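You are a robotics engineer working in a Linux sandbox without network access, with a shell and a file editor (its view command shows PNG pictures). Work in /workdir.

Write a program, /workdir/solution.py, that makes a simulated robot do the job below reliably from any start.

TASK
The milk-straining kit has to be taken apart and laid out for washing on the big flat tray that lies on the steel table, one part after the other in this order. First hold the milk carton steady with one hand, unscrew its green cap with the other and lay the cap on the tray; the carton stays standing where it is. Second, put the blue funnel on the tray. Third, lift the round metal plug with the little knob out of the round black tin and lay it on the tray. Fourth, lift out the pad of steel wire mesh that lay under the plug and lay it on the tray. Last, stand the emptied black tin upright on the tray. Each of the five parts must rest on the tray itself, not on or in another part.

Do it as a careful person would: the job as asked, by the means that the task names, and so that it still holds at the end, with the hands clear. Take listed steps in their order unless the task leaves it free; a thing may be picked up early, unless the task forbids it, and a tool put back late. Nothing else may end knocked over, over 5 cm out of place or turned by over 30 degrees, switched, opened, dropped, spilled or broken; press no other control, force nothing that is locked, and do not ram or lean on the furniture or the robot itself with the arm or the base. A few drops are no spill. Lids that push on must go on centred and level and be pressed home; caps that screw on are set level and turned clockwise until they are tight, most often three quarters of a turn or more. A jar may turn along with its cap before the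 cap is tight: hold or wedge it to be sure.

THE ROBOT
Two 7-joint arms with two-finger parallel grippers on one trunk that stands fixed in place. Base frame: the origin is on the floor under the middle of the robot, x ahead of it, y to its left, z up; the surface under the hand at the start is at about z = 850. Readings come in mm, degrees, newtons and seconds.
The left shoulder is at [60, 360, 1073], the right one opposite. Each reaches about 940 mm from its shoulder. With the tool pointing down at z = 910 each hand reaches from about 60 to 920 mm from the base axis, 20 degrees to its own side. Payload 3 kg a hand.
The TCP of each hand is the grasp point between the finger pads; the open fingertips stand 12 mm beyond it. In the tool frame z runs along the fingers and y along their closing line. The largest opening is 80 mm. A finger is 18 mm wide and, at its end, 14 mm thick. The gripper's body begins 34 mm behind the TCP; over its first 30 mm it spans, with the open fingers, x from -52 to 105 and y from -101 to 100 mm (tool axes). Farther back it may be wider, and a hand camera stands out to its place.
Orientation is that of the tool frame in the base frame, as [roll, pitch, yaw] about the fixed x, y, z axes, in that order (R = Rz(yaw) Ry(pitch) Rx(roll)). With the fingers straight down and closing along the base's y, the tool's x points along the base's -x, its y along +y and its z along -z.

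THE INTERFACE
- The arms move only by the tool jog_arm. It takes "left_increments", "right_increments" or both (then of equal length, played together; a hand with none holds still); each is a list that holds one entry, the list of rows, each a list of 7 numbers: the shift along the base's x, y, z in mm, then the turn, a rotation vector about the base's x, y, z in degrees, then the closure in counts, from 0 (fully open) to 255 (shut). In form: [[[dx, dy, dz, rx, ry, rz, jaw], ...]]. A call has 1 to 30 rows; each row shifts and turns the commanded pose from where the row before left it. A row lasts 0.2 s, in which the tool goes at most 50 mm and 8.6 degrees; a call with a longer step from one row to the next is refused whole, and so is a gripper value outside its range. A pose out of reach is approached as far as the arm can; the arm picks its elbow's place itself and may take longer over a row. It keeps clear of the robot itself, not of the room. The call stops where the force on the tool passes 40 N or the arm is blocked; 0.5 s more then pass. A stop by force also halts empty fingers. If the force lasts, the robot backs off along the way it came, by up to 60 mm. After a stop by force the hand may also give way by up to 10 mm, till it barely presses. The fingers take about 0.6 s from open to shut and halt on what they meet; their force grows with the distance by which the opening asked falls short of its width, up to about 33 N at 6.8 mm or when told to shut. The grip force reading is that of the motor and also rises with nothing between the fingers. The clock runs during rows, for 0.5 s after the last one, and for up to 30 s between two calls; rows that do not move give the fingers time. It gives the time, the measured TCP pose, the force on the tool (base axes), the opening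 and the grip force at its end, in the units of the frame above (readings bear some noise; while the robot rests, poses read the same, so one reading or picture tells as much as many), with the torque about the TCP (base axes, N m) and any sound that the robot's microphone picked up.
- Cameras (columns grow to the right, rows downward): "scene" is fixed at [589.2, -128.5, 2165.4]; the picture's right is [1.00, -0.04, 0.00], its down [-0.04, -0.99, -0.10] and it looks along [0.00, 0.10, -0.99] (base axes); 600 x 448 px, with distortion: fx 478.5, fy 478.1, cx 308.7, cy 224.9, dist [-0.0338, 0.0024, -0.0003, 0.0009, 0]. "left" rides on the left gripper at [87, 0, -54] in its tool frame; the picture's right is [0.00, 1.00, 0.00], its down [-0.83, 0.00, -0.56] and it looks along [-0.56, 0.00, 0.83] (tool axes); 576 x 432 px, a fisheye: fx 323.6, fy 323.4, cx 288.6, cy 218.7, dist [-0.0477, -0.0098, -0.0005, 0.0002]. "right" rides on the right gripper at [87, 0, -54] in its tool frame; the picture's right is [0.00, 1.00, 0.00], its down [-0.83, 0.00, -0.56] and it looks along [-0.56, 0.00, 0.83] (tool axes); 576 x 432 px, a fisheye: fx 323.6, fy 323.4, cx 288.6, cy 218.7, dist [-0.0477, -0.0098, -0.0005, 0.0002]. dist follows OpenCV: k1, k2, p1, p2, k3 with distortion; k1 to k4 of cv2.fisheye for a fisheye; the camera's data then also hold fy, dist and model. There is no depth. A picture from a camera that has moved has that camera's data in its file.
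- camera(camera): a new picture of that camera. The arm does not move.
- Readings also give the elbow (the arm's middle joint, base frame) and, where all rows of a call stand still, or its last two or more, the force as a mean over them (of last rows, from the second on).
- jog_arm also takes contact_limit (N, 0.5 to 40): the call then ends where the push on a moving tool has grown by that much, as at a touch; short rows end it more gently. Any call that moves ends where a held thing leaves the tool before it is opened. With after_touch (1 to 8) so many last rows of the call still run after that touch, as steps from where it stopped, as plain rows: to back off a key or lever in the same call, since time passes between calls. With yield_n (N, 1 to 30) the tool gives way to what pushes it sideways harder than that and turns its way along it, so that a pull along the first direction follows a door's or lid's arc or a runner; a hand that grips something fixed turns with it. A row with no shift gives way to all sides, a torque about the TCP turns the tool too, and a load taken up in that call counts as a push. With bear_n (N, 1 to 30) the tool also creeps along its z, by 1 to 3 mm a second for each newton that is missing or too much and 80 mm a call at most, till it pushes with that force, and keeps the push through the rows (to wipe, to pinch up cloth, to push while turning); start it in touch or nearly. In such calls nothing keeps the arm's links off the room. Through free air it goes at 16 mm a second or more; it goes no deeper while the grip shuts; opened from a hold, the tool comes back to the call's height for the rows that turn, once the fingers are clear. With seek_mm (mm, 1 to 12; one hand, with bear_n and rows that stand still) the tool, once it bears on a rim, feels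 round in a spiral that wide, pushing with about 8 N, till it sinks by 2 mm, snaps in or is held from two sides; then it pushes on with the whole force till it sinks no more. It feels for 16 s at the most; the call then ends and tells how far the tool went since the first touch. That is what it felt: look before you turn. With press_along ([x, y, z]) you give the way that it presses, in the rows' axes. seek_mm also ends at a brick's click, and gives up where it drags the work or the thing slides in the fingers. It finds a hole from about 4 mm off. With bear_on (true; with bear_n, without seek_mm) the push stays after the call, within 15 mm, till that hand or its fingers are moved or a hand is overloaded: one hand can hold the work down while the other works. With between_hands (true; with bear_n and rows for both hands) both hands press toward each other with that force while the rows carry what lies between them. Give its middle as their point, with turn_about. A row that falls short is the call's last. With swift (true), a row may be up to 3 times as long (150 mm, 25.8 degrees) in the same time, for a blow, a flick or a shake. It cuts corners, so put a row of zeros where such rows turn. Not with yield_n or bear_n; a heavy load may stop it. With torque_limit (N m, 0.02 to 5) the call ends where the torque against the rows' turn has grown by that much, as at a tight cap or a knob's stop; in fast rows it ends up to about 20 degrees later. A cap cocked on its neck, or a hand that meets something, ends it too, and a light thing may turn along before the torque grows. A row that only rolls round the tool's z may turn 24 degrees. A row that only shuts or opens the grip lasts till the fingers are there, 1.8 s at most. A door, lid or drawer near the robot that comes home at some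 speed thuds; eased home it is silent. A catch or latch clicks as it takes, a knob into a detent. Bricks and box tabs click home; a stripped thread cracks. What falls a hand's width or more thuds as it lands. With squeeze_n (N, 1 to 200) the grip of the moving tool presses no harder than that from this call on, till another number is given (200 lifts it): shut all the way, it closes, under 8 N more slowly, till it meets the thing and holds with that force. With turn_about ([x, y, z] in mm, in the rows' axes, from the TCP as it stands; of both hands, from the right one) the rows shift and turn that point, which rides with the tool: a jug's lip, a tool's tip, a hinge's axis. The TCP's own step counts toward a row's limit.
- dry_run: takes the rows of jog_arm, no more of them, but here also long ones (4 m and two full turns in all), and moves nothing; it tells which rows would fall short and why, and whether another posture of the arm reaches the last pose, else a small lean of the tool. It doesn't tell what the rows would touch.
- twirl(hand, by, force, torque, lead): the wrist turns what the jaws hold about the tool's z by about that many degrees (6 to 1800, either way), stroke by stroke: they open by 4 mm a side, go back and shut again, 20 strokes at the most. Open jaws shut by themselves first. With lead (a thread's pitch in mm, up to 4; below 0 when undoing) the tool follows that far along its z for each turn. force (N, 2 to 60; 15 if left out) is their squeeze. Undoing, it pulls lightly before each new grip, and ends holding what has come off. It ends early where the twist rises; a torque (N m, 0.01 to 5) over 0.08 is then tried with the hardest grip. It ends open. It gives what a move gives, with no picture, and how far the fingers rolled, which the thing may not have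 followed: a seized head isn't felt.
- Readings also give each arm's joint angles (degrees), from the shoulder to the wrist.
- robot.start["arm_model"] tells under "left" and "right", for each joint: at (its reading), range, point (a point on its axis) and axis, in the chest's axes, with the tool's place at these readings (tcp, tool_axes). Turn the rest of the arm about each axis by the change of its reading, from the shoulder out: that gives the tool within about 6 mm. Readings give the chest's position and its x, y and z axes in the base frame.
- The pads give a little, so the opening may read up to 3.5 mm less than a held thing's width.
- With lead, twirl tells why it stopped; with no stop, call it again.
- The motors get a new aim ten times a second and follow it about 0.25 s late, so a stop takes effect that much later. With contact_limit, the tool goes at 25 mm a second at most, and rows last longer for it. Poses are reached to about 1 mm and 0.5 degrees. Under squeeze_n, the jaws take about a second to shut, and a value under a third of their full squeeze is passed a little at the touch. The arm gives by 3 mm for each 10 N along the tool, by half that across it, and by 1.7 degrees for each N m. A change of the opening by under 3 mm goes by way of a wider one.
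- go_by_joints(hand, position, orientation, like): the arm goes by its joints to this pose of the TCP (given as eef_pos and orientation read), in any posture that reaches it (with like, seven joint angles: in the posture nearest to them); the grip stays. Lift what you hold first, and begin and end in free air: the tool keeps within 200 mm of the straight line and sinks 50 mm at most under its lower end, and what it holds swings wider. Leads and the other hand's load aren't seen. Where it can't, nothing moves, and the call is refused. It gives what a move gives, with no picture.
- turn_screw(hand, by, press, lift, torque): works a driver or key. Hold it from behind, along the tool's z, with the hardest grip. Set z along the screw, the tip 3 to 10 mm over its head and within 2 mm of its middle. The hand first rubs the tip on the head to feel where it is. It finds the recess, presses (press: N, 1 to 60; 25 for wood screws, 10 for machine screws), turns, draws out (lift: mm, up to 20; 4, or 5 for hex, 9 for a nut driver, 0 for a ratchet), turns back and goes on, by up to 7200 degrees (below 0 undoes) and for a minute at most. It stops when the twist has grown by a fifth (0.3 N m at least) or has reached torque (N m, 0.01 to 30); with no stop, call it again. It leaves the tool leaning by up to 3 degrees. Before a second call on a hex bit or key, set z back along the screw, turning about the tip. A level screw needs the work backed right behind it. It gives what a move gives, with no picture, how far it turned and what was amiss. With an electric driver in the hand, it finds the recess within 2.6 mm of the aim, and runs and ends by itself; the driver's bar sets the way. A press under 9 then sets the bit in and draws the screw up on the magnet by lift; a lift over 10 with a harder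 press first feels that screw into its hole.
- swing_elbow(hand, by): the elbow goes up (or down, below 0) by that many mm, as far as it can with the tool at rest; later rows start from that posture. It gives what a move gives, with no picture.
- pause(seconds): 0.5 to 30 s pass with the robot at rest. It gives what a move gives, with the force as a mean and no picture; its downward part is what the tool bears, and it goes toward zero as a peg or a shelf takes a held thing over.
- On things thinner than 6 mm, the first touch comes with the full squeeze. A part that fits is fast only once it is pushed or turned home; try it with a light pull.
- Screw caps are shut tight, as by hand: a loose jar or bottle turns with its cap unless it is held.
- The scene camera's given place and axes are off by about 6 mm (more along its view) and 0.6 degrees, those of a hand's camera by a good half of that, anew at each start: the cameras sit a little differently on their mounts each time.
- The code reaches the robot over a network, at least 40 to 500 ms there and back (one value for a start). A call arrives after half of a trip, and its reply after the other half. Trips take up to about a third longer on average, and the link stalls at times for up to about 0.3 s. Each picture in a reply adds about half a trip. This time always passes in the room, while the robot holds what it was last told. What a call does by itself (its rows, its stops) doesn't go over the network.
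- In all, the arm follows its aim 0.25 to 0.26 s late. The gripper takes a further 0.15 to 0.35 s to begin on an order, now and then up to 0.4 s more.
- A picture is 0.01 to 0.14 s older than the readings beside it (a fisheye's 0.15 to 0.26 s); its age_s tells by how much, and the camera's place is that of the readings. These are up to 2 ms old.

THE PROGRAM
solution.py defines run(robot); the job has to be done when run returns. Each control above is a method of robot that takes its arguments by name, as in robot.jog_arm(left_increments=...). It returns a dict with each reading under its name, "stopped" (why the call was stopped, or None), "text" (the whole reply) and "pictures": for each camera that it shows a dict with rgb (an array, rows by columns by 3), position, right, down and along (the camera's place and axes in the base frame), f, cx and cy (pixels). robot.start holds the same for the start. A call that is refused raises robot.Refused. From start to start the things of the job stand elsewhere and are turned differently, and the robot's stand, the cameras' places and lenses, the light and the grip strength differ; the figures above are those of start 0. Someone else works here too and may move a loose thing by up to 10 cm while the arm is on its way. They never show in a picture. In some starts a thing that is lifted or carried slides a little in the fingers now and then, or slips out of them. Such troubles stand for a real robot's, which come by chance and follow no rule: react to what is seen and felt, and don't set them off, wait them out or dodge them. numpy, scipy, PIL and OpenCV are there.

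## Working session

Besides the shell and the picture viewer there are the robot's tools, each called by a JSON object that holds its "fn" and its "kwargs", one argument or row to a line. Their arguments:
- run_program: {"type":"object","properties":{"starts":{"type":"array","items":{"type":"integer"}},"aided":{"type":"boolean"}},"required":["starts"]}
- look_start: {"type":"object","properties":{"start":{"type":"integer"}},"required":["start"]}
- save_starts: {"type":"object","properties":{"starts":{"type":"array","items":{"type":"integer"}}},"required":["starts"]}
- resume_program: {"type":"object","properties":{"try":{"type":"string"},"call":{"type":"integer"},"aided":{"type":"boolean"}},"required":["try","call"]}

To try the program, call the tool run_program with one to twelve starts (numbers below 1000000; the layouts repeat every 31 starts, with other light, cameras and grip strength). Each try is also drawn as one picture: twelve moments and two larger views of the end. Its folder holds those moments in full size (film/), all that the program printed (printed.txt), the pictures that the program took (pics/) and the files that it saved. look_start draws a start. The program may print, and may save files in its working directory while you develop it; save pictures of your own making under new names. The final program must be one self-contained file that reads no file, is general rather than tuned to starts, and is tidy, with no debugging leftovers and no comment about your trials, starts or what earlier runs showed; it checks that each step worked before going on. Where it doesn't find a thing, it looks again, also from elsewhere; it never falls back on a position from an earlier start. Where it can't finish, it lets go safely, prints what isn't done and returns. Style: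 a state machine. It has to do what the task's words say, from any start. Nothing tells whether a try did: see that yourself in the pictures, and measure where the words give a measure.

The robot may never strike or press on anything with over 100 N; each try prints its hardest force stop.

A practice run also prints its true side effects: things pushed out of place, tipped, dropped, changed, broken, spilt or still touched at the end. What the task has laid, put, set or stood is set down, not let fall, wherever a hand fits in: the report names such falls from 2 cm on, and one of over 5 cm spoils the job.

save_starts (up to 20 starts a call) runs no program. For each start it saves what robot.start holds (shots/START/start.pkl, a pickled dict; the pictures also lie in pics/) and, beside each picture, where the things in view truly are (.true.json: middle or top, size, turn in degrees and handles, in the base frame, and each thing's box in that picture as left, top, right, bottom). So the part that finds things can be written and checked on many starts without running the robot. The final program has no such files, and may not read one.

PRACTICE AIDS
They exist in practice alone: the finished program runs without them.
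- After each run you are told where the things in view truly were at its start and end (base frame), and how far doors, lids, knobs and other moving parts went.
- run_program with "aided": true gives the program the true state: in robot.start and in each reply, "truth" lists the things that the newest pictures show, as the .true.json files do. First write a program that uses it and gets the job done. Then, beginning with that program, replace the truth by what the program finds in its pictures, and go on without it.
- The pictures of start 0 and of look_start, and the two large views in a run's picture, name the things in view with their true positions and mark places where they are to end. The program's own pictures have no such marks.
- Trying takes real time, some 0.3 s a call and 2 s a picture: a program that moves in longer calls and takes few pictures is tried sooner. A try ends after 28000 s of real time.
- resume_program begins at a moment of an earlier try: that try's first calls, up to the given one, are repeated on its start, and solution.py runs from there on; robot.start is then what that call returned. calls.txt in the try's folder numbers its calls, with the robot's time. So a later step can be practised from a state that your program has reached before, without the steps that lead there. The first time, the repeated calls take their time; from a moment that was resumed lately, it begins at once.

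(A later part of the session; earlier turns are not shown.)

```bash
cd /workdir; for s in 22; do echo == $s; awk '/STATE pick tin/{f=1} f' runs/021_start$s/log.txt | cut -c1-200 | head -120; done
```

```text
== 22
STATE pick tin cpu 8
  104 t=264.1 jog16 l [ 439.5  139.2 1123.4] F [ 1.2  0.2 -0.2] w 79.6 0.0 q [ 27 -12   8 122  -9  85 -33]  ['stops so far: 1, the hardest at 40 N']
       fit tin 0.79 seen 1.00 z 850 err [-2.2  3.3]
     see tin 0.79 seen 1.00 [418.8 203.3] z 850 yaw 0.0  err [-2.2  3.3] 
  106 t=268.0 jog13 l [357.7 125.9 963.3] F [ 0.3 -0.4  0.6] w 79.6 0.1 q [ 28 -20  10 157   5  43  -5]  ['stops so far: 1, the hardest at 40 N']
       fit tin 0.48 seen 0.46 z 850 err [-7.6  3.3]
STATE grasp tin cpu 8
  108 t=270.3 jog5 l [356.4 125.7 954.5] F [-0.5 -0.1 -0.9] w 43.9 0.0 q [ 28 -19  11 158   5  41  -4]  ['stops so far: 1, the hardest at 40 N']
  109 t=274.1 jog15 l [356.4 124.1 900. ] F [ 0.1 -1.8 -0.7] w 43.9 0.0 q [ 28 -10  12 160   4  30  -3]  ['stops so far: 1, the hardest at 40 N']
   TRUTH moved tin [421.0, 200.0, 887.0] -> [417.0, 200.0, 887.0] yaw -89.0 tilt 0
  110 t=275.7 jog1 l [356.5 124.  900.1] F [ 1.4 -1.3 -0.7] w 4.4 42.4 q [ 28 -10  12 160   4  30  -3]  ['stops so far: 1, the hardest at 40 N']
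  111 t=277.3 jog4 l [355.4 123.6 923.9] F [-0.6  0.2 -3.8] w 4.4 41.5 q [ 28 -14  11 159   5  35  -4]  ['stops so far: 1, the hardest at 40 N']
STATE place tin cpu 8
  112 t=280.0 jog22 l [443.  111.4 995.9] F [-0.1  0.3 -1. ] w 0.0 31.1 q [ 26 -10   7 142   2  48 -16] stopped in row 8 (left hand): the held thing left the tool; the commanded pose is now the  ['sto
place (tin): the part slipped from the left hand
STATE recover tin cpu 9
  113 t=280.9 jog1 l [441.6 111.7 997.1] F [0.  0.5 0.2] w 0.0 30.8 q [ 26 -10   7 142   2  48 -16]  ['stops so far: 1, the hardest at 40 N']
  114 t=282.5 jog1 l [441.6 111.7 997.2] F [ 0.4  0.6 -0.7] w 44.1 0.1 q [ 26 -10   7 142   2  48 -16]  ['stops so far: 1, the hardest at 40 N']
  115 t=284.4 jog5 l [ 443.   111.8 1056.7] F [ 0.3 -0.1 -0.7] w 44.1 0.0 q [ 26 -15   7 137   2  58 -16]  ['stops so far: 1, the hardest at 40 N']
STATE pick tin cpu 9
  116 t=287.2 jog9 l [ 555.6  127.6 1121.3] F [-0.7 -0.3  0. ] w 80.1 0.0 q [ 23   9   5  97  -8  91 -22]  ['stops so far: 1, the hardest at 40 N']
       fit tin 0.59 seen 0.74 z 850 err [-9.   3.7]
     see tin 0.59 seen 0.74 [406.  165.7] z 850 yaw 0.0  err [-9.   3.7] 
pick (tin): the tin was not where it had been
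STATE recover tin cpu 9
STATE pick tin cpu 9
  118 t=290.1 jog7 l [ 453.4  120.8 1123.2] F [ 0.5 -0.1 -0.3] w 80.1 0.0 q [ 25  -6   8 116  -3  88 -12]  ['stops so far: 1, the hardest at 40 N']
       fit carton 0.40 seen 0.63 z 850 err [-16.5   0.1]
       fit tin 0.75 seen 1.00 z 850 err [-1.6  2.7]
     see tin 0.75 seen 1.00 [413.4 164.7] z 850 yaw 0.0  err [-1.6  2.7] 
  120 t=293.7 jog11 l [327.7 112.5 965.2] F [-0.6 -0.3 -0.2] w 80.1 0.1 q [ 32 -23  11 160   7  44 -21]  ['stops so far: 1, the hardest at 40 N']
       fit tin 0.47 seen 0.44 z 850 err [-8.8  8. ]
     see tin 0.47 seen 0.44 [406.2 170. ] z 850 yaw 0.0  err [-8.8  8. ] 
pick (tin): the tin has moved
STATE recover tin cpu 10
  122 t=295.9 jog5 l [ 326.7  113.9 1025.3] F [0.6 0.8 0.4] w 80.1 0.1 q [ 32 -30  10 155   7  55 -22]  ['stops so far: 1, the hardest at 40 N']
STATE pick tin cpu 10
  123 t=298.7 jog9 l [ 439.6  112.4 1120.9] F [-0.4  0.1 -0.1] w 80.1 0.1 q [ 26  -8   9 118  -6  86 -22]  ['stops so far: 1, the hardest at 40 N']
       fit tin 0.75 seen 1.00 z 850 err [-1.2  3.5]
     see tin 0.75 seen 1.00 [413.8 165.5] z 850 yaw 0.0  err [-1.2  3.5] 
  125 t=302.3 jog11 l [329.9 112.3 965.5] F [ 0.3 -0.9 -0.6] w 80.1 0.1 q [ 33 -23  10 159   6  43 -20]  ['stops so far: 1, the hardest at 40 N']
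       fit tin 0.48 seen 0.44 z 850 err [-8.2  7.3]
STATE grasp tin cpu 10
  127 t=304.6 jog5 l [327.4 115.2 955.7] F [ 0.1 -0.1 -0.5] w 44.1 0.0 q [ 33 -22  10 160   6  42 -21]  ['stops so far: 1, the hardest at 40 N']
  128 t=308.4 jog15 l [328.9 112.8 899. ] F [-0.1 -0.7  0.3] w 44.1 0.2 q [ 32 -12  12 162   4  30 -19]  ['stops so far: 1, the hardest at 40 N']
  129 t=309.8 jog1 l [328.8 112.9 899.1] F [-0.4  1.   0.2] w 3.9 41.7 q [ 32 -12  12 162   4  30 -19]  ['stops so far: 1, the hardest at 40 N']
  130 t=311.4 jog4 l [328.3 114.5 922.9] F [ 0.3 -0.6 -3.8] w 3.9 42.1 q [ 32 -17  11 162   6  35 -20]  ['stops so far: 1, the hardest at 40 N']
STATE place tin cpu 10
  131 t=315.7 jog23 l [621.   77.5 968.8] F [ 1.3 -0.3 -1.4] w 0.0 32.4 q [ 23  20   4 107  -2  53 -46] stopped in row 16 (left hand): the held thing left the tool; the commanded pose is now the ['sto
place (tin): the part slipped from the left hand
STATE recover tin cpu 10
  132 t=316.8 jog1 l [620.3  78.  969.6] F [ 0.4 -0.2 -0.7] w 0.0 32.4 q [ 23  20   4 107  -2  53 -46]  ['stops so far: 1, the hardest at 40 N']
  133 t=318.8 jog1 l [620.3  78.  969.6] F [0.4 0.6 0.9] w 44.3 0.0 q [ 23  20   4 107  -2  53 -46]  ['stops so far: 1, the hardest at 40 N']
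  134 t=320.4 jog4 l [ 620.6   79.3 1029.4] F [ 0.  -0.2  1.1] w 44.3 0.1 q [ 23  16   4 104  -1  61 -46]  ['stops so far: 1, the hardest at 40 N']
STATE pick tin cpu 10
  135 t=323.5 jog10 l [ 708.2   38.7 1122. ] F [-0.9  0.2  0.4] w 80.0 0.2 q [ 30  43   4  47 -19  98 -65]  ['stops so far: 1, the hardest at 40 N']
       fit tin 0.80 seen 1.00 z 854 err [-8.7  1.5]
     see tin 0.80 seen 1.00 [621.3 123.5] z 854 yaw 0.0  err [-8.7  1.5] 
pick (tin): the tin was not where it had been
STATE recover tin cpu 11
STATE pick tin cpu 11
  137 t=326.3 jog7 l [ 615.2   59.1 1120.7] F [-0.2 -1.  -0.6] w 80.0 0.1 q [ 28  18   6  86 -18  84 -60]  ['stops so far: 1, the hardest at 40 N']
       fit tin 0.73 seen 1.00 z 854 err [-3.9 -0.8]
     see tin 0.73 seen 1.00 [626.1 121.2] z 854 yaw 0.0  err [-3.9 -0.8] 
  139 t=329.9 jog11 l [523.4 135.2 967.2] F [0.3 0.4 0.6] w 80.0 0.0 q [ 22   2   4 132   0  45 -72]  ['stops so far: 1, the hardest at 40 N']
       fit tin 0.46 seen 0.57 z 854 err [-6.4 -9. ]
     see tin 0.46 seen 0.57 [623.6 113. ] z 854 yaw 0.0  err [-6.4 -9. ] 
pick (tin): the tin has moved
STATE recover tin cpu 11
  141 t=332.1 jog5 l [ 524.7  133.  1027.1] F [ 1.   0.4 -0.9] w 80.0 0.0 q [ 21  -2   5 128   0  54 -72]  ['stops so far: 1, the hardest at 40 N']
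STATE pick tin cpu 11
  142 t=335.2 jog10 l [ 614.5   49.2 1121.6] F [ 0.  -0.4  0. ] w 80.0 0.0 q [ 27  20   8  84 -19  85 -60]  ['stops so far: 1, the hardest at 40 N']
       fit tin 0.69 seen 0.98 z 854 err [-4.5 -3.2]
     see tin 0.69 seen 0.98 [625.5 118.8] z 854 yaw 0.0  err [-4.5 -3.2] 
  144 t=338.7 jog11 l [525.4 133.3 963.7] F [-0.8 -0.5 -1. ] w 80.0 0.0 q [ 20   3   6 132  -1  45 -72]  ['stops so far: 1, the hardest at 40 N']
       fit tin 0.44 seen 0.56 z 854 err [ -6.3 -10.6]
STATE grasp tin cpu 11
  146 t=341.0 jog5 l [526.5 132.4 954.2] F [-1.1  0.8  0.2] w 43.9 0.1 q [ 19   4   6 132   0  43 -72]  ['stops so far: 1, the hardest at 40 N']
  147 t=344.6 jog14 l [526.6 132.8 902.5] F [ 0.3 -0.2 -0.5] w 43.9 0.2 q [ 19  10   6 133  -2  37 -71]  ['stops so far: 1, the hardest at 40 N']
   TRUTH moved tin [630.0, 122.0, 913.0] -> [623.0, 115.0, 912.0] yaw -73.0 tilt 8
  148 t=346.3 jog1 l [527.5 132.5 905.2] F [-0.5  1.4  4.4] w 5.9 41.9 q [ 20  10   6 134  -2  35 -70]  ['stops so far: 1, the hardest at 40 N']
  149 t=347.9 jog4 l [525.7 133.4 927.8] F [ 0.1  0.1 -3.9] w 3.8 41.9 q [ 19   7   7 132  -1  41 -71]  ['stops so far: 1, the hardest at 40 N']
STATE place tin cpu 11
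  150 t=353.2 jog17 l [745.3  60.3 935.4] F [-0.5  0.3 -4.4] w 3.4 41.9 q [ 23  44   1  73  -1  62 -56]  ['stops so far: 1, the hardest at 40 N']
  152 t=358.9 jog21 l [744.1  62.2 899.3] F [-0.6  1.   0.4] w 3.4 41.7 q [ 23  46   1  75  -1  59 -56]  ['stops so far: 1, the hardest at 40 N']
place (tin): the tin did not touch the tray
STATE recover tin cpu 12
  153 t=359.9 jog1 l [744.1  62.1 899.3] F [ 0.6  1.5 -0.4] w 3.4 41.7 q [ 23  46   1  75  -1  59 -56]  ['stops so far: 1, the hardest at 40 N']
  154 t=361.1 jog2 l [743.   62.1 911.5] F [ 0.1  0.8 -3.7] w 3.1 41.9 q [ 23  45   1  74  -1  61 -56]  ['stops so far: 1, the hardest at 40 N']
STATE place tin cpu 12
  155 t=363.3 jog5 l [744.5  61.6 937. ] F [-0.4 -0.4 -4.3] w 3.1 41.9 q [ 23  44   1  73  -1  63 -56]  ['stops so far: 1, the hardest at 40 N']
  157 t=368.9 jog21 l [744.9  62.6 898.9] F [-0.3  0.2  0.8] w 3.1 41.8 q [ 22  46   1  75  -1  59 -56]  ['stops so far: 1, the hardest at 40 N']
place (tin): the tin did not touch the tray
STATE recover tin cpu 13
  158 t=369.9 jog1 l [744.8  62.6 898.9] F [1.  0.1 1.5] w 3.1 41.8 q [ 22  46   1  75  -1  59 -56]  ['stops so far: 1, the hardest at 40 N']
  159 t=371.1 jog2 l [744.8  62.3 911.8] F [-0.3  1.  -3.2] w 3.1 42.1 q [ 22  46   2  74  -1  61 -56]  ['stops so far: 1, the hardest at 40 N']
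STATE place tin cpu 13
  160 t=373.2 jog5 l [743.4  59.2 936. ] F [-0.3 -0.5 -4.2] w 3.1 42.4 q [ 23  44   2  73  -1  63 -56]  ['stops so far: 1, the hardest at 40 N']
  162 t=378.9 jog21 l [744.4  63.  899.1] F [-0.5 -0.1 -1. ] w 3.1 41.9 q [ 22  46   2  75  -2  59 -56]  ['stops so far: 1, the hardest at 40 N']
place (tin): the tin did not touch the tray
STATE recover tin cpu 13
  163 t=379.9 jog1 l [744.3  63.  899.1] F [ 0.1 -0.1  0.3] w 3.1 42.5 q [ 22  46   2  75  -2  59 -56]  ['stops so far: 1, the hardest at 40 N']
  164 t=381.1 jog2 l [745.1  63.4 911.7] F [-0.5 -0.2 -3.7] w 3.1 42.3 q [ 22  46   2  74  -2  61 -56]  ['stops so far: 1, the hardest at 40 N']
STATE place tin cpu 13
  165 t=383.3 jog5 l [742.9  60.9 936.2] F [ 0.3  0.6 -3. ] w 3.1 42.2 q [ 22  44   2  73  -2  63 -55]  ['stops so far: 1, the hardest at 40 N']
  167 t=389.6 jog21 l [744.8  61.4 899.2] F [-0.9  0.5 -1.7] w 3.1 42.2 q [ 23  46   1  74  -1  59 -56] stopped in row 21 (left hand): the force on the tool changed by as much as was asked; the  ['sto
  168 t=391.2 jog4 l [744.9  61.2 899.2] F [ 0.5 -1.5 -0.3] w 3.1 41.9 q [ 23  46   1  74  -1  59 -56]  ['stops so far: 1, the hardest at 40 N']
  169 t=392.6 jog3 l [744.4  60.9 899.2] F [1.3 0.7 2.3] w 3.1 42.1 q [ 23  47   1  74  -1  59 -56]  ['stops so far: 1, the hardest at 40 N']
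place (tin): the tin did not touch the tray
STATE recover tin cpu 14
  170 t=393.6 jog1 l [744.4  60.6 899.1] F [0.9 1.3 2.5] w 3.1 41.9 q [ 23  47   1  74  -1  59 -56]  ['stops so far: 1, the hardest at 40 N']
  171 t=394.9 jog2 l [743.8  60.  910.1] F [-0.1  0.  -3.4] w 3.1 42.3 q [ 23  46   1  73   0  61 -56]  ['stops so far: 1, the hardest at 40 N']
STATE place tin cpu 14
  172 t=397.1 jog5 l [744.4  62.2 934.5] F [ 0.   0.2 -4.2] w 3.1 41.9 q [ 23  44   1  73   0  63 -56]  ['stops so far: 1, the hardest at 40 N']
  174 t=402.7 jog20 l [744.   62.5 899.2] F [-0.4  0.1 -2.9] w 3.1 42.3 q [ 23  46   1  75  -1  59 -55] stopped in row 20 (left hand): the force on the tool changed by as much as was asked; the  ['sto
  175 t=404.2 jog4 l [743.8  61.7 899.2] F [ 0.8  0.2 -2.4] w 3.1 42.0 q [ 23  46   1  75  -1  59 -56] stopped in row 3 (left hand): the force on the tool changed by as much as was asked; the c ['stop
  176 t=405.6 jog2 l [744.1  61.9 899.2] F [ 0.2  0.5 -2.2] w 3.1 41.8 q [ 23  46   1  74  -1  59 -55]  ['stops so far: 1, the hardest at 40 N']
  177 t=408.0 jog1 l [743.2  62.4 898.3] F [-0.9  1.2  0. ] w 43.4 0.1 q [ 22  46   1  75  -1  59 -56]  ['stops so far: 1, the hardest at 40 N']
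  178 t=409.8 jog5 l [743.4  63.5 960.1] F [-0.1  0.2 -0.2] w 43.4 0.1 q [ 22  42   2  72  -1  65 -56]  ['stops so far: 1, the hardest at 40 N']
STATE confirm tin cpu 15
```

```bash
cd /workdir; f(){ sed -e "s/\['stops so far[^]]*\]//" -e 's/ q \[[^]]*\]//' | cut -c1-170; }; for s in 20 22 29; do echo == $s; grep -n -m1 -B6 -A3 'stops so far: 1' runs/021_start$s/log.txt | cut -c1-250; done; echo == 25;  awk '/STATE pick pad/{f=1} f' runs/021_start25/log.txt | f | head -120
```

```text
== 20
148-  96 t=235.0 jog10 r [298.1 202.4 965.8] F [ 0.  -0.8 -0.1] w 79.8 0.0 q [-56 -34 116 110  36  59 -38]  
149-       fit pad 0.87 seen 1.00 z 854 err [-0.3  0. ]
150-STATE grasp pad cpu 9
151-  98 t=236.8 jog5 r [295.6 202.3 955.4] F [ 0.7  0.  -0.2] w 79.8 0.0 q [-64 -34 121 108  42  65 -43]  
152-  99 t=241.7 jog21 r [296.1 202.4 877.5] F [ 0.3 -0.1  0. ] w 79.8 0.1 q [-69 -40 128 108  49  59 -48]  
153-   TRUTH moved pad [296.0, 203.0, 871.0] -> [292.0, 203.0, 877.0] yaw -83.0 tilt 8
154:  100 t=244.6 jog1 r [294.4 203.5 886.2] F [0.  2.3 2.8] w 37.0 28.5 q [-68 -40 128 108  48  60 -47] stopped in row 1 (right hand): the force on the tool passed its limit at 40 N (the reading ['stops so far: 1, the hardest at 40 N']
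155-  101 t=246.0 jog4 r [294.8 202.3 912.3] F [-0.5 -0.4 -0.3] w 36.9 28.6 q [-66 -37 125 108  46  62 -46]  ['stops so far: 1, the hardest at 40 N']
156-STATE place pad cpu 9
157-  102 t=252.4 jog27 r [767.7 -44.7 915.5] F [-0.6  0.9  0.1] w 35.6 25.0 q [-129  -65  127   58   48   76  -62]  ['stops so far: 1, the hardest at 40 N']
== 22
138-  91 t=233.6 jog10 l [393.1 187.6 964.1] F [ 0.3  0.  -0.2] w 80.0 0.0 q [ 17 -21  11 158   5  43 -34]  
139-       fit pad 0.84 seen 1.00 z 854 err [-2.9  2.4]
140-STATE grasp pad cpu 7
141-  93 t=235.9 jog5 l [395.1 186.7 956.5] F [-0.3 -0.3 -0.3] w 80.0 0.0 q [ 19 -16   6 154  14  49 -43]  
142-  94 t=241.0 jog21 l [392.7 186.8 877.6] F [0.5 0.  1. ] w 80.0 0.0 q [ 20  -4   6 157  16  34 -46] stopped in row 21 (left hand): the force on the tool changed by as much as was asked; the  
143-   TRUTH moved pad [396.0, 184.0, 871.0] -> [392.0, 184.0, 874.0] yaw -102.0 tilt 0
144:  95 t=243.2 jog1 l [393.1 186.6 883.1] F [ 0.5 -0.1  4.1] w 41.9 6.6 q [ 20  -5   6 156  17  36 -46] stopped in row 1 (left hand): the force on the tool passed its limit at 40 N (the readings ['stops so far: 1, the hardest at 40 N']
145-  96 t=244.9 jog4 l [394.8 186.6 903.6] F [ 0.2  0.7 -0.5] w 35.6 34.8 q [ 19  -8   6 156  15  39 -45]  ['stops so far: 1, the hardest at 40 N']
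146-STATE place pad cpu 7
147-  97 t=250.7 jog23 l [694.5 -79.4 913.4] F [-0.5  0.2 -0.6] w 35.5 34.7 q [ 30  52   7  62  -6  66 -28]  ['stops so far: 1, the hardest at 40 N']
== 29
155-     see pad 0.87 seen 1.00 [347.3 249. ] z 854 yaw 0.0  err [ 0.3 -1. ] 
156-  98 t=220.6 jog11 l [348.5 249.6 965.8] F [-0.1 -0.1  0.3] w 79.8 0.0 q [ 18 -35   3 169   2  46 -92]  
157-       fit pad 0.89 seen 1.00 z 854 err [ 0.3 -1.7]
158-STATE grasp pad cpu 10
159-  100 t=222.3 jog5 l [346.5 248.1 955.9] F [ 0.4 -0.1  0.3] w 79.8 0.0 q [ 18 -27   3 163   2  54 -91]  
160-  101 t=227.1 jog21 l [347.4 248.4 878.1] F [ 0.2 -0.6 -0.1] w 79.8 0.0 q [ 18 -14   4 166   1  37 -91]  
161:  102 t=228.5 jog1 l [346.7 248.3 878.6] F [-0.8 -0.1 -0.5] w 53.6 10.7 q [ 18 -14   4 166   1  38 -91] stopped in row 1 (left hand): the force on the tool passed its limit at 40 N (the readings ['stops so far: 1, the hardest at 40 N']
162-  103 t=229.8 jog4 l [346.1 249.  903.7] F [ 0.7 -0.1 -0.1] w 34.6 32.3 q [ 18 -19   3 165   1  44 -91]  ['stops so far: 1, the hardest at 40 N']
163-STATE place pad cpu 10
164-  104 t=235.2 jog22 l [651.9  13.4 907.2] F [ 0.   0.5 -0.3] w 34.7 32.6 q [ 24  34   7  94  -5  52 -87]  ['stops so far: 1, the hardest at 40 N']
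== 25
STATE pick pad cpu 7
  80 t=190.1 jog26 l [ 379.4  519.9 1299.4] F [-0.2  0.  -0.6] w 79.9 0.1  
  81 t=195.5 jog23 r [ 475.1  217.2 1121.8] F [ 0.   0.1 -0.8] w 79.9 0.0  
       fit carton 0.30 seen 0.37 z 850 err [-7.6  2.8]
       fit tin 0.80 seen 1.00 z 850 err [0.4 0.6]
     see tin 0.80 seen 1.00 [420.4 250.6] z 850 yaw 0.0  err [0.4 0.6] 
       fit pad 0.86 seen 1.00 z 854 err [-1.2 -0.7]
     see pad 0.86 seen 1.00 [418.8 248.3] z 854 yaw 0.0  err [-1.2 -0.7] 
  83 t=198.5 jog10 r [419.9 248.  965.2] F [-0.6  0.4 -1.1] w 79.9 0.0  
       fit pad 0.89 seen 1.00 z 854 err [-1.5 -0.4]
STATE slide_pad pad cpu 8
   TRUTH moved pad [420.0, 249.0, 871.0] -> [450.0, 228.0, 871.0] yaw -93.0 tilt 0
  85 t=200.3 jog5 r [418.3 248.3 955. ] F [ 0.6 -0.7 -0.6] w 79.9 0.0  
  86 t=204.4 jog17 r [418.9 248.7 892.6] F [ 0.2  0.1 -0.1] w 79.9 0.0  
  87 t=205.4 jog1 r [418.7 248.7 892.7] F [-0.1 -0.3  0.4] w 69.9 0.1  
  88 t=208.0 jog10 r [405.6 225.5 892.5] F [ 0.1 -0.1 -0.7] w 69.9 0.1  
  89 t=209.3 jog1 r [405.6 225.4 892.5] F [-0.2 -0.5 -0.5] w 80.0 0.1  
  90 t=210.9 jog5 r [405.2 225.6 952.8] F [-0.2 -0.8  0.2] w 80.0 0.1  
STATE pick pad cpu 8
  91 t=213.9 jog11 r [ 465.1  194.2 1121.5] F [-0.1  0.5 -0.1] w 80.0 0.1  
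       fit carton 0.42 seen 0.49 z 850 err [-2.5 -9.5]
       fit tin 0.82 seen 1.00 z 850 err [0.1 0.3]
     see tin 0.82 seen 1.00 [420.1 250.3] z 850 yaw 0.0  err [0.1 0.3] 
       fit pad 0.83 seen 1.00 z 854 err [ 0.5 -1.2]
     see pad 0.83 seen 1.00 [450.5 225.8] z 854 yaw 0.0  err [ 0.5 -1.2] 
pick (pad): the pad was not where it had been
STATE recover pad cpu 8
STATE pick pad cpu 8
  93 t=216.1 jog5 r [ 505.2  189.4 1121.5] F [ 0.4 -0.1 -0.1] w 80.0 0.0  
       fit carton 0.33 seen 0.36 z 850 err [-10.5   8.5]
       fit tin 0.80 seen 0.79 z 850 err [0.1 0.3]
       fit pad 0.82 seen 1.00 z 854 err [-0.5 -1.5]
     see pad 0.82 seen 1.00 [449.5 225.5] z 854 yaw 0.0  err [-0.5 -1.5] 
  95 t=219.3 jog11 r [448.9 225.4 965.1] F [-0.5  0.5  0.4] w 80.0 0.1  
       fit pad 0.83 seen 1.00 z 854 err [ 0.3 -1.7]
STATE slide_pad pad cpu 9
  97 t=221.2 jog5 r [449.8 225.1 955.2] F [ 0.2 -0.4 -0.6] w 80.0 0.0  
  98 t=225.2 jog17 r [450.4 224.8 892.7] F [0.3 0.7 0.1] w 80.0 0.1  
  99 t=226.4 jog1 r [450.3 224.9 892.8] F [-0.6  0.1 -1.1] w 61.1 1.1  
   TRUTH moved pad [450.0, 225.0, 872.0] -> [440.0, 234.0, 872.0] yaw -93.0 tilt 0
  100 t=228.3 jog6 r [439.8 233.5 892.8] F [-0.7  0.3  0.3] w 61.1 0.7  
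  101 t=229.5 jog1 r [439.9 233.5 892.9] F [0.2 1.9 1.1] w 79.9 0.0  
  102 t=231.1 jog5 r [439.5 233.4 953.4] F [-0.1  0.6  0.7] w 79.9 0.0  
STATE pick pad cpu 9
  103 t=234.2 jog11 r [ 502.3  213.8 1120.6] F [-0.4 -0.4 -0.7] w 79.9 0.0  
       fit tin 0.79 seen 0.86 z 850 err [0.8 0.5]
     see tin 0.79 seen 0.86 [420.8 250.5] z 850 yaw 0.0  err [0.8 0.5] 
       fit pad 0.86 seen 1.00 z 854 err [-1.3 -0.1]
     see pad 0.86 seen 1.00 [438.7 233.9] z 854 yaw 0.0  err [-1.3 -0.1] 
  105 t=237.8 jog13 r [438.7 233.9 966.3] F [0.3 0.2 0.7] w 79.9 0.1  
       fit pad 0.88 seen 1.00 z 854 err [-0.5 -0.8]
STATE grasp pad cpu 9
  107 t=239.7 jog5 r [439.3 233.7 955.4] F [-1.5 -0.1  0.3] w 79.9 0.1  
  108 t=244.5 jog21 r [439.4 233.9 877.7] F [ 0.  -0.3  0.6] w 79.9 0.0  
   TRUTH moved pad [440.0, 234.0, 871.0] -> [441.0, 232.0, 874.0] yaw -93.0 tilt 1
  109 t=246.5 jog1 r [440.6 234.1 883.7] F [-1.3 -2.8 11.7] w 40.1 25.8  
  110 t=247.9 jog4 r [439.8 234.1 901.9] F [-0.1  0.  -0.3] w 36.1 31.3  
STATE place pad cpu 9
  111 t=254.1 jog26 r [ 707.8 -196.6  914.5] F [ 1.4  0.1 -0.4] w 35.9 30.7  
  113 t=257.7 jog13 r [ 707.8 -194.7  891.3] F [ 0.2  0.1 -0.3] w 35.9 31.2  
   TRUTH moved pad [708.0, -195.0, 880.0] -> [702.0, -192.0, 871.0] yaw -45.0 tilt 0
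  114 t=259.1 jog1 r [ 707.8 -194.7  891.3] F [ 0.4 -0.7 -0.5] w 79.8 0.0  
  115 t=260.8 jog5 r [ 707.6 -195.6  951.7] F [ 0.3 -0.4  0.4] w 79.8 0.0  
STATE confirm pad cpu 10
  116 t=261.6 jog1 r [ 707.6 -195.5  951.6] F [-0.5  0.5  0.8] w 79.8 0.1  
       fit pad 0.73 seen 1.00 z 854 err [ 1.8 -2.3]
     see pad 0.73 seen 1.00 [ 703.8 -194.3] z 854 yaw 0.0  err [ 1.8 -2.3] 
STATE pick tin cpu 10
  118 t=267.0 jog22 r [ 363.9  284.3 1121.1] F [ 0.2 -0.8  0.1] w 79.8 0.1  
       fit tin 0.80 seen 1.00 z 850 err [0.1 0.8]
     see tin 0.80 seen 1.00 [420.1 250.8] z 850 yaw 0.0  err [0.1 0.8] 
  120 t=270.8 jog14 r [323.2 224.9 965.1] F [ 0.3 -0.4  0.8] w 79.8 0.1  
       fit tin 0.67 seen 0.55 z 850 err [-1.   0.7]
STATE grasp tin cpu 10
  122 t=272.6 jog5 r [323.5 225.9 955.8] F [0.1 0.7 0. ] w 44.1 0.1  
  123 t=276.3 jog15 r [323.1 226.  899.6] F [ 0.4  0.1 -1.1] w 44.1 0.0  
   TRUTH moved tin [420.0, 250.0, 887.0] -> [419.0, 243.0, 887.0] yaw -93.0 tilt 0
  124 t=278.2 jog1 r [323.2 226.1 900.1] F [0.2 0.8 0.7] w 3.7 33.1  
  125 t=279.7 jog4 r [322.4 225.8 924.6] F [-0.4  0.2 -3.4] w 3.7 33.2  
STATE place tin cpu 10
  126 t=287.5 jog30 r [785.  -56.5 934.2] F [ 0.8  0.1 -4.7] w 3.7 32.5  
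  128 t=292.2 jog21 r [783.  -55.6 904.5] F [ 0.4  0.  -2.1] w 3.7 33.4 stopped in row 19 (right hand): the force on the tool changed by as much as was asked; the 
  129 t=293.8 jog7 r [783.6 -55.8 904.4] F [ 0.3 -0.3 -1.8] w 3.7 32.9 stopped in row 5 (right hand): the force on the tool changed by as much as was asked; the  
  130 t=294.8 jog2 r [782.9 -55.2 904.4] F [-0.2 -1.1 -2.1] w 3.7 32.8  
  131 t=296.8 jog1 r [782.1 -55.8 903.6] F [0.3 0.5 0.3] w 43.7 0.0  
  132 t=298.4 jog5 r [782.7 -56.3 963.9] F [-0.2 -0.4  0.8] w 43.7 0.1  
STATE confirm tin cpu 11
  133 t=299.6 jog1 r [782.7 -56.2 963.9] F [ 0.  -0.2  0. ] w 79.9 0.1  
       fit tin 0.61 seen 0.51 z 854 err [-1.1  0.8]
     see tin 0.61 seen 0.51 [876.9 -78.2] z 854 yaw 0.0  err [-1.1  0.8] 
STATE inspect None cpu 11
  135 t=305.2 jog23 r [ 380.7 -519.5 1300. ] F [0.3 0.6 0.2] w 79.9 0.1  
  136 t=308.3 jog12 l [ 329.1  230.3 1330.6] F [ 0.  -0.2 -0.7] w 79.9 0.0  
  138 t=311.6 jog12 r [ 330.3 -230.1 1330.1] F [ 0.2  0.5 -0.1] w 79.9 0.1  
     see tray 0.61 seen 1.00 [913.6 -33.4] z 850 yaw 9.5  err [-0.4  4.6] 0.5
       fit cap 0.52 seen 1.00 z 854 err [-4.3  1.2]
     see cap 0.52 seen 1.00 [ 787.7 -195.8] z 854 yaw 0.0  err [-4.3  1.2] 
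       fit funnel 0.62 seen 1.00 z 854 err [-2.3 -0.3]
     see funnel 0.62 seen 1.00 [692.   44.5] z 854 yaw 0.0  err [-2.3 -0.3] 
       fit plug 0.43 seen 1.00 z 854 err [-9.   1.9]
     see plug 0.43 seen 1.00 [ 684.  -100.1] z 854 yaw 0.0  err [-9.   1.9] 
       fit plug 0.41 seen 1.00 z 854 err [1.9 4.2]
     see plug 0.41 seen 1.00 [694.9 -97.8] z 854 yaw 0.0  err [1.9 4.2] 
  140 t=315.1 jog12 l [ 380.3  519.  1298.9] F [-0.2  0.  -0.3] w 79.9 0.0  
  141 t=318.9 jog15 r [ 730.8 -153.2 1121.1] F [ 0.3 -1.2  0.1] w 79.9 0.1  
       fit plug 0.49 seen 1.00 z 854 err [ 12.9 -94.5]
       fit plug 0.56 seen 1.00 z 889 err [  8.  -84.7]
     see plug 0.56 seen 1.00 [ 701.  -186.7] z 889 yaw 0.0  err [  8.  -84.7] 
       fit pad 0.50 seen 1.00 z 854 err [-2.8  2.7]
     see pad 0.50 seen 1.00 [ 699.2 -189.3] z 854 yaw 0.0  err [-2.8  2.7] 
       fit tin 0.71 seen 0.53 z 854 err [-8.6  1. ]
     see tin 0.71 seen 0.53 [869.4 -78. ] z 854 yaw 0.0  err [-8.6  1. ] 
inspect (plug): a part does not lie on the tray
STATE recover plug cpu 12
STATE pick plug cpu 12
  143 t=321.5 jog7 r [ 734.6 -244.  1121.7] F [ 0.8  0.1 -0.1] w 79.9 0.1  
       fit tin 0.78 seen 1.00 z 854 err [-3.1 -1.8]
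     see tin 0.78 seen 1.00 [874.9 -80.8] z 854 yaw 0.0  err [-3.1 -1.8] 
       fit plug 0.60 seen 1.00 z 889 err [  7.8 -89.4]
     see plug 0.60 seen 1.00 [ 700.8 -191.4] z 889 yaw 0.0  err [  7.8 -89.4] 
```

```bash
cd /workdir; cat > dev/lg.sh <<'E'
#!/bin/bash
# lg.sh RUN PATTERN LINES [q]
awk "/$2/{f=1} f" /workdir/runs/$1/log.txt | sed -e "s/\['stops so far[^]]*\]//" | { [ "$4" = q ] && cat || sed 's/ q \[[^]]*\]//'; } | cut -c1-175 | head -$3
E
chmod +x dev/lg.sh; dev/lg.sh 021_start26 "STATE pick tin" 22 q; grep "see \(cap\|tray\)" runs/021_start26/log.txt; echo; dev/lg.sh 021_start17 "STATE leave_carton" 8 q; dev/lg.sh 021_start17 "STATE inspect" 30 q; echo; grep -n " r \[" runs/021_start20/log.txt | sed -e "s/\['stops so far[^]]*\]//" -e 's/F \[[^]]*\]//' | cut -c1-120 | sed -n 25,80p
```

```text
STATE pick tin cpu 8
  105 t=244.3 jog22 l [ 380.3  519.6 1299.6] F [ 0.1 -0.8  0.1] w 79.9 0.0 q [ -9 -38 -15 121   2  91 -62]  
  106 t=249.7 jog23 r [ 434.4  238.4 1121.8] F [-0.4 -0.8 -0.1] w 80.2 0.1 q [ 25  46  53  58 -17  94  79]  
       fit carton 0.45 seen 0.86 z 850 err [ 1.8 -8. ]
       fit tin 0.72 seen 1.00 z 850 err [2.2 1.3]
     see tin 0.72 seen 1.00 [372.2 251.3] z 850 yaw 0.0  err [2.2 1.3] 
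  108 t=252.9 jog11 r [392.6 348.7 964.3] F [-0.7  0.5  0.1] w 80.2 0.1 q [ 45  60  42  51 -36  79  89]  
       fit tin 0.50 seen 0.52 z 850 err [0.4 1.8]
STATE grasp tin cpu 9
  110 t=254.7 jog5 r [393.8 347.6 955.1] F [0.5 0.2 0.7] w 43.9 0.0 q [ 44  60  42  52 -36  78  89]  
  111 t=258.3 jog15 r [391.7 349.  901. ] F [-0.9 -0.7 -0.2] w 43.9 0.1 q [ 45  63  40  54 -37  73  90]  
   TRUTH moved tin [370.0, 250.0, 887.0] -> [368.0, 255.0, 887.0] yaw -92.0 tilt 0
  112 t=259.9 jog1 r [391.9 349.1 901. ] F [-0.2 -0.1 -0.2] w 2.8 42.4 q [ 45  63  40  54 -37  73  90]  
  113 t=262.1 jog4 r [392.5 349.9 925.9] F [ 0.2 -0.8 -3.5] w 2.8 41.9 q [ 45  62  40  53 -36  75  89]  
STATE place tin cpu 9
place (tin): no spot on the tray for the tin
STATE recover tin cpu 19
  114 t=273.4 jog1 r [392.6 349.8 926. ] F [-0.1  0.3 -4. ] w 2.8 41.9 q [ 45  62  40  53 -36  75  89]  
  115 t=274.4 jog2 r [391.4 349.3 941.1] F [-0.6 -0.4 -4.3] w 2.8 42.3 q [ 45  61  40  53 -35  77  89]  
STATE place tin cpu 19
place (tin): no spot on the tray for the tin
STATE recover tin cpu 30
     see tray 0.63 seen 1.00 [821.7 -25. ] z 850 yaw 1.0  err [-1.3 -4. ] 0.0
     see cap 0.63 seen 1.00 [723.3  20.6] z 854 yaw 0.0  err [-0.7 -0.4] 

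STATE leave_carton cap cpu 3
  27 t=75.1 jog1 r [ 464.5   45.5 1020.4] F [ 0.1 -1.1  0.6] w 80.0 0.0 q [  20   25    4  114   80   97 -140]  
  28 t=77.3 jog8 r [ 501.6   -6.1 1020.6] F [0.7 0.4 0.2] w 80.0 0.0 q [  15   27    1  110   75  102 -139]  
  29 t=82.9 jog21 l [ 380.   520.5 1111.2] F [ 0.  -0.4 -0.1] w 0.0 16.6 q [ -3 -38 -20 146 -13  71 -54] stopped in row 21 (left hand): the held thing left the tool; the comma
leave_carton (cap): the part slipped from the left hand
STATE recover cap cpu 4
  30 t=83.7 jog1 l [ 380.   520.5 1111.2] F [0.1 0.8 0.6] w 0.0 16.5 q [ -3 -38 -20 146 -13  71 -54]  
  31 t=85.0 jog1 l [ 380.   520.5 1111.2] F [ 0.2 -0.7 -0.4] w 55.7 0.0 q [ -3 -38 -20 146 -13  71 -54]  
STATE inspect None cpu 11
inspect (None): no clear way for the right hand
STATE recover None cpu 11
  141 t=293.1 jog2 r [ 822.4 -126.   963.4] F [0.3 0.7 0.2] w 80.0 0.0 q [-146  -72  122   33   54   89   46]  
STATE inspect None cpu 11
  142 t=298.1 jog22 r [ 378.4 -521.8 1301.3] F [-0.7  0.8  0. ] w 80.0 0.0 q [-61 -38  17 119  23  97 -85]  
  143 t=300.9 jog11 l [ 332.6  230.9 1329.9] F [ 0.2 -0.1  0.4] w 79.4 0.1 q [ 17 -41   5 117   3 103  21]  
  145 t=304.0 jog12 r [ 330.6 -229.  1327.3] F [ 0.4 -1.  -0.6] w 80.0 0.1 q [-64 -67  32 113  37 125 -28]  
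     see tray 0.50 seen 1.00 [878.9  -4.9] z 850 yaw 5.0  err [ 7.9 -2.9] -2.0
       fit cap 0.53 seen 1.00 z 854 err [ 4.8 -6.2]
     see cap 0.53 seen 1.00 [747.8  15.8] z 854 yaw 0.0  err [ 4.8 -6.2] 
       fit funnel 0.59 seen 1.00 z 854 err [ 3.3 -5.9]
     see funnel 0.59 seen 1.00 [ 687.3 -122. ] z 854 yaw 0.0  err [ 3.3 -5.9] 
       fit plug 0.39 seen 1.00 z 854 err [-1.8 -2.3]
     see plug 0.39 seen 1.00 [783.2 110.7] z 854 yaw 0.0  err [-1.8 -2.3] 
       fit plug 0.44 seen 1.00 z 854 err [-4.  3.]
     see plug 0.44 seen 1.00 [781. 116.] z 854 yaw 0.0  err [-4.  3.] 
  147 t=307.4 jog12 r [ 381.  -518.6 1301.2] F [-0.3 -0.8  0.2] w 80.0 0.2 q [-61 -39  17 119  23  97 -84]  
  148 t=311.5 jog17 l [ 786.2  175.4 1122.8] F [ 0.7 -0.4 -0.3] w 79.4 0.1 q [ 7 39  4 55 16 84 95]  
       fit plug 0.48 seen 1.00 z 854 err [2.8 0.5]
     see plug 0.48 seen 1.00 [787.8 113.5] z 854 yaw 0.0  err [2.8 0.5] 
       fit pad 0.44 seen 1.00 z 854 err [ 3.6 -8. ]
     see pad 0.44 seen 1.00 [677.6 121. ] z 854 yaw 0.0  err [ 3.6 -8. ] 
       fit pad 0.57 seen 1.00 z 854 err [ 0.5 -2.6]
     see pad 0.57 seen 1.00 [674.5 126.4] z 854 yaw 0.0  err [ 0.5 -2.6] 
       fit tin 0.76 seen 0.57 z 854 err [ 0.9 -6.2]
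     see tin 0.76 seen 0.57 [878.9 -55.2] z 854 yaw 0.0  err [ 0.9 -6.2] 
STATE finish None cpu 12
  150 t=316.7 jog22 l [ 380.7  520.  1298.9] F [ 0.1 -0.5 -0.3] w 79.4 0.0 q [  2 -40 -22 121  -4  91 -56]  
All five parts lie on the tray.

85:  54 t=150.9 jog17 r [ 686.7 -245.3  986.6]  w 16.5 21.4 q [-15  22  29 104 -13  57 -22]  
86:  56 t=155.2 jog20 r [ 686.9 -245.5  956.8]  w 16.4 21.5 q [-15  25  28 105 -14  53 -21] stopped in row 17 (right han
87:  57 t=156.4 jog6 r [ 686.3 -245.9  957.1]  w 16.4 21.6 q [-15  25  28 106 -14  53 -21] stopped in row 3 (right hand)
88:  58 t=157.4 jog2 r [ 687.1 -245.7  956.7]  w 16.4 21.6 q [-15  25  28 105 -14  53 -21]  
89:  59 t=158.6 jog1 r [ 687.  -245.7  956.7]  w 60.2 0.1 q [-15  25  28 105 -14  53 -21]  
90:  60 t=160.4 jog5 r [ 687.3 -245.5 1016.8]  w 60.2 0.0 q [-15  20  29 102 -11  60 -23]  
92:  61 t=161.4 jog1 r [ 687.3 -245.6 1016.8]  w 80.2 0.0 q [-15  20  29 102 -11  60 -23]  
96:  63 t=166.0 jog18 r [ 380.2 -520.  1299.2]  w 80.2 0.1 q [-30 -36  -2 121  10  92 -71]  
126:  84 t=212.7 jog23 r [ 371.6  238.  1120.6]  w 80.2 0.0 q [-93 -51 120  50  46 114  11]  
132:  86 t=216.5 jog14 r [318.7 199.5 965.5]  w 80.2 0.0 q [-59 -36 116 108  38  60 -39]  
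135:  88 t=218.3 jog5 r [318.3 198.9 955.3]  w 80.2 0.1 q [-59 -37 116 109  38  59 -39]  
136:  89 t=222.4 jog17 r [318.8 198.9 893.2]  w 80.2 0.1 q [-63 -42 122 110  44  54 -42]  
137:  90 t=223.4 jog1 r [318.8 198.9 893.3]  w 69.8 0.1 q [-63 -42 122 110  44  54 -42]  
139:  91 t=226.0 jog10 r [293.4 204.3 893.2]  w 69.8 0.1 q [-60 -41 122 111  44  54 -40]  
140:  92 t=227.3 jog1 r [293.4 204.4 893.1]  w 79.8 0.3 q [-60 -41 122 111  44  54 -40]  
141:  93 t=228.9 jog5 r [293.3 204.6 953.4]  w 79.8 0.0 q [-56 -36 117 110  38  58 -37]  
143:  94 t=232.0 jog11 r [ 304.8  269.  1121.2]  w 79.8 0.0 q [-85 -51 123  47  33 113 -28]  
148:  96 t=235.0 jog10 r [298.1 202.4 965.8]  w 79.8 0.0 q [-56 -34 116 110  36  59 -38]  
151:  98 t=236.8 jog5 r [295.6 202.3 955.4]  w 79.8 0.0 q [-64 -34 121 108  42  65 -43]  
152:  99 t=241.7 jog21 r [296.1 202.4 877.5]  w 79.8 0.1 q [-69 -40 128 108  49  59 -48]  
154:  100 t=244.6 jog1 r [294.4 203.5 886.2]  w 37.0 28.5 q [-68 -40 128 108  48  60 -47] stopped in row 1 (right hand):
155:  101 t=246.0 jog4 r [294.8 202.3 912.3]  w 36.9 28.6 q [-66 -37 125 108  46  62 -46]  
157:  102 t=252.4 jog27 r [767.7 -44.7 915.5]  w 35.6 25.0 q [-129  -65  127   58   48   76  -62]  
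158:  104 t=255.7 jog12 r [767.4 -45.4 897.1]  w 35.6 24.9 q [-129  -66  128   59   48   74  -62] stopped in row 12 (rig
159:  105 t=257.1 jog4 r [767.5 -45.5 897. ]  w 35.6 24.5 q [-129  -66  128   59   49   74  -62] stopped in row 4 (right
160:  106 t=258.1 jog2 r [767.5 -45.5 897. ]  w 35.6 25.3 q [-129  -66  128   59   49   74  -62]  
162:  107 t=259.5 jog1 r [767.4 -45.5 897. ]  w 79.8 0.1 q [-129  -66  128   59   49   74  -62]  
163:  108 t=261.2 jog5 r [767.4 -45.2 957.7]  w 79.8 0.1 q [-129  -63  126   56   47   80  -61]  
165:  109 t=262.0 jog1 r [767.4 -45.1 957.5]  w 79.8 0.0 q [-129  -63  126   56   47   80  -61]  
169:  111 t=267.1 jog20 r [ 315.8  264.2 1120.8]  w 79.8 0.1 q [-82 -50 122  52  29 109 -42]  
172:  113 t=270.4 jog11 r [228.5 165.9 965.1]  w 79.8 0.2 q [-44 -20 114 124  24  50 -54]  
175:  115 t=272.3 jog5 r [228.4 166.  955.6]  w 43.9 0.0 q [-45 -21 115 124  26  50 -56]  
176:  116 t=275.9 jog15 r [227.9 166.7 899.6]  w 43.9 0.0 q [-51 -28 123 125  34  44 -61]  
177:  117 t=277.5 jog1 r [227.8 166.9 899.8]  w 3.1 28.7 q [-51 -28 123 125  34  44 -61]  
178:  118 t=279.0 jog4 r [228.6 166.3 924. ]  w 3.1 28.4 q [-49 -25 119 124  31  47 -59]  
180:  119 t=286.2 jog30 r [ 809.8 -175.3  937.3]  w 3.1 29.0 q [-139  -62  129   60   45   76  -90]  
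181:  120 t=287.4 jog3 r [ 810.2 -175.5  932.7]  w 3.1 29.1 q [-139  -62  129   60   45   75  -90]  
182:  122 t=292.1 jog20 r [ 810.4 -175.   903.7]  w 3.1 28.9 q [-139  -64  130   60   46   73  -90] stopped in row 19 (r
183:  123 t=293.9 jog7 r [ 809.9 -175.3  903.6]  w 3.1 29.4 q [-139  -64  130   60   46   73  -90] stopped in row 6 (rig
184:  124 t=294.9 jog2 r [ 810.7 -174.6  904.2]  w 3.1 29.3 q [-140  -64  130   59   46   74  -90]  
185:  125 t=296.9 jog1 r [ 811.6 -174.8  903.9]  w 44.3 0.0 q [-140  -65  130   58   46   75  -89]  
186:  126 t=298.5 jog5 r [ 811.4 -174.7  963.3]  w 44.3 0.0 q [-141  -62  128   54   45   81  -88]  
188:  127 t=300.1 jog1 r [ 811.4 -174.6  963.2]  w 80.2 0.1 q [-141  -62  128   54   45   81  -88]  
192:  129 t=305.4 jog22 r [ 379.1 -520.8 1300.1]  w 80.2 0.0 q [-76 -42  25 119  29 100 -92]  
194:  132 t=311.7 jog12 r [ 330.  -229.5 1330.4]  w 80.2 0.0 q [-76 -73  30 110  41 132 -36]  
209:  135 t=318.3 jog12 r [ 381.  -519.4 1300.4]  w 80.2 0.0 q [-77 -42  26 118  29 101 -92]  
```

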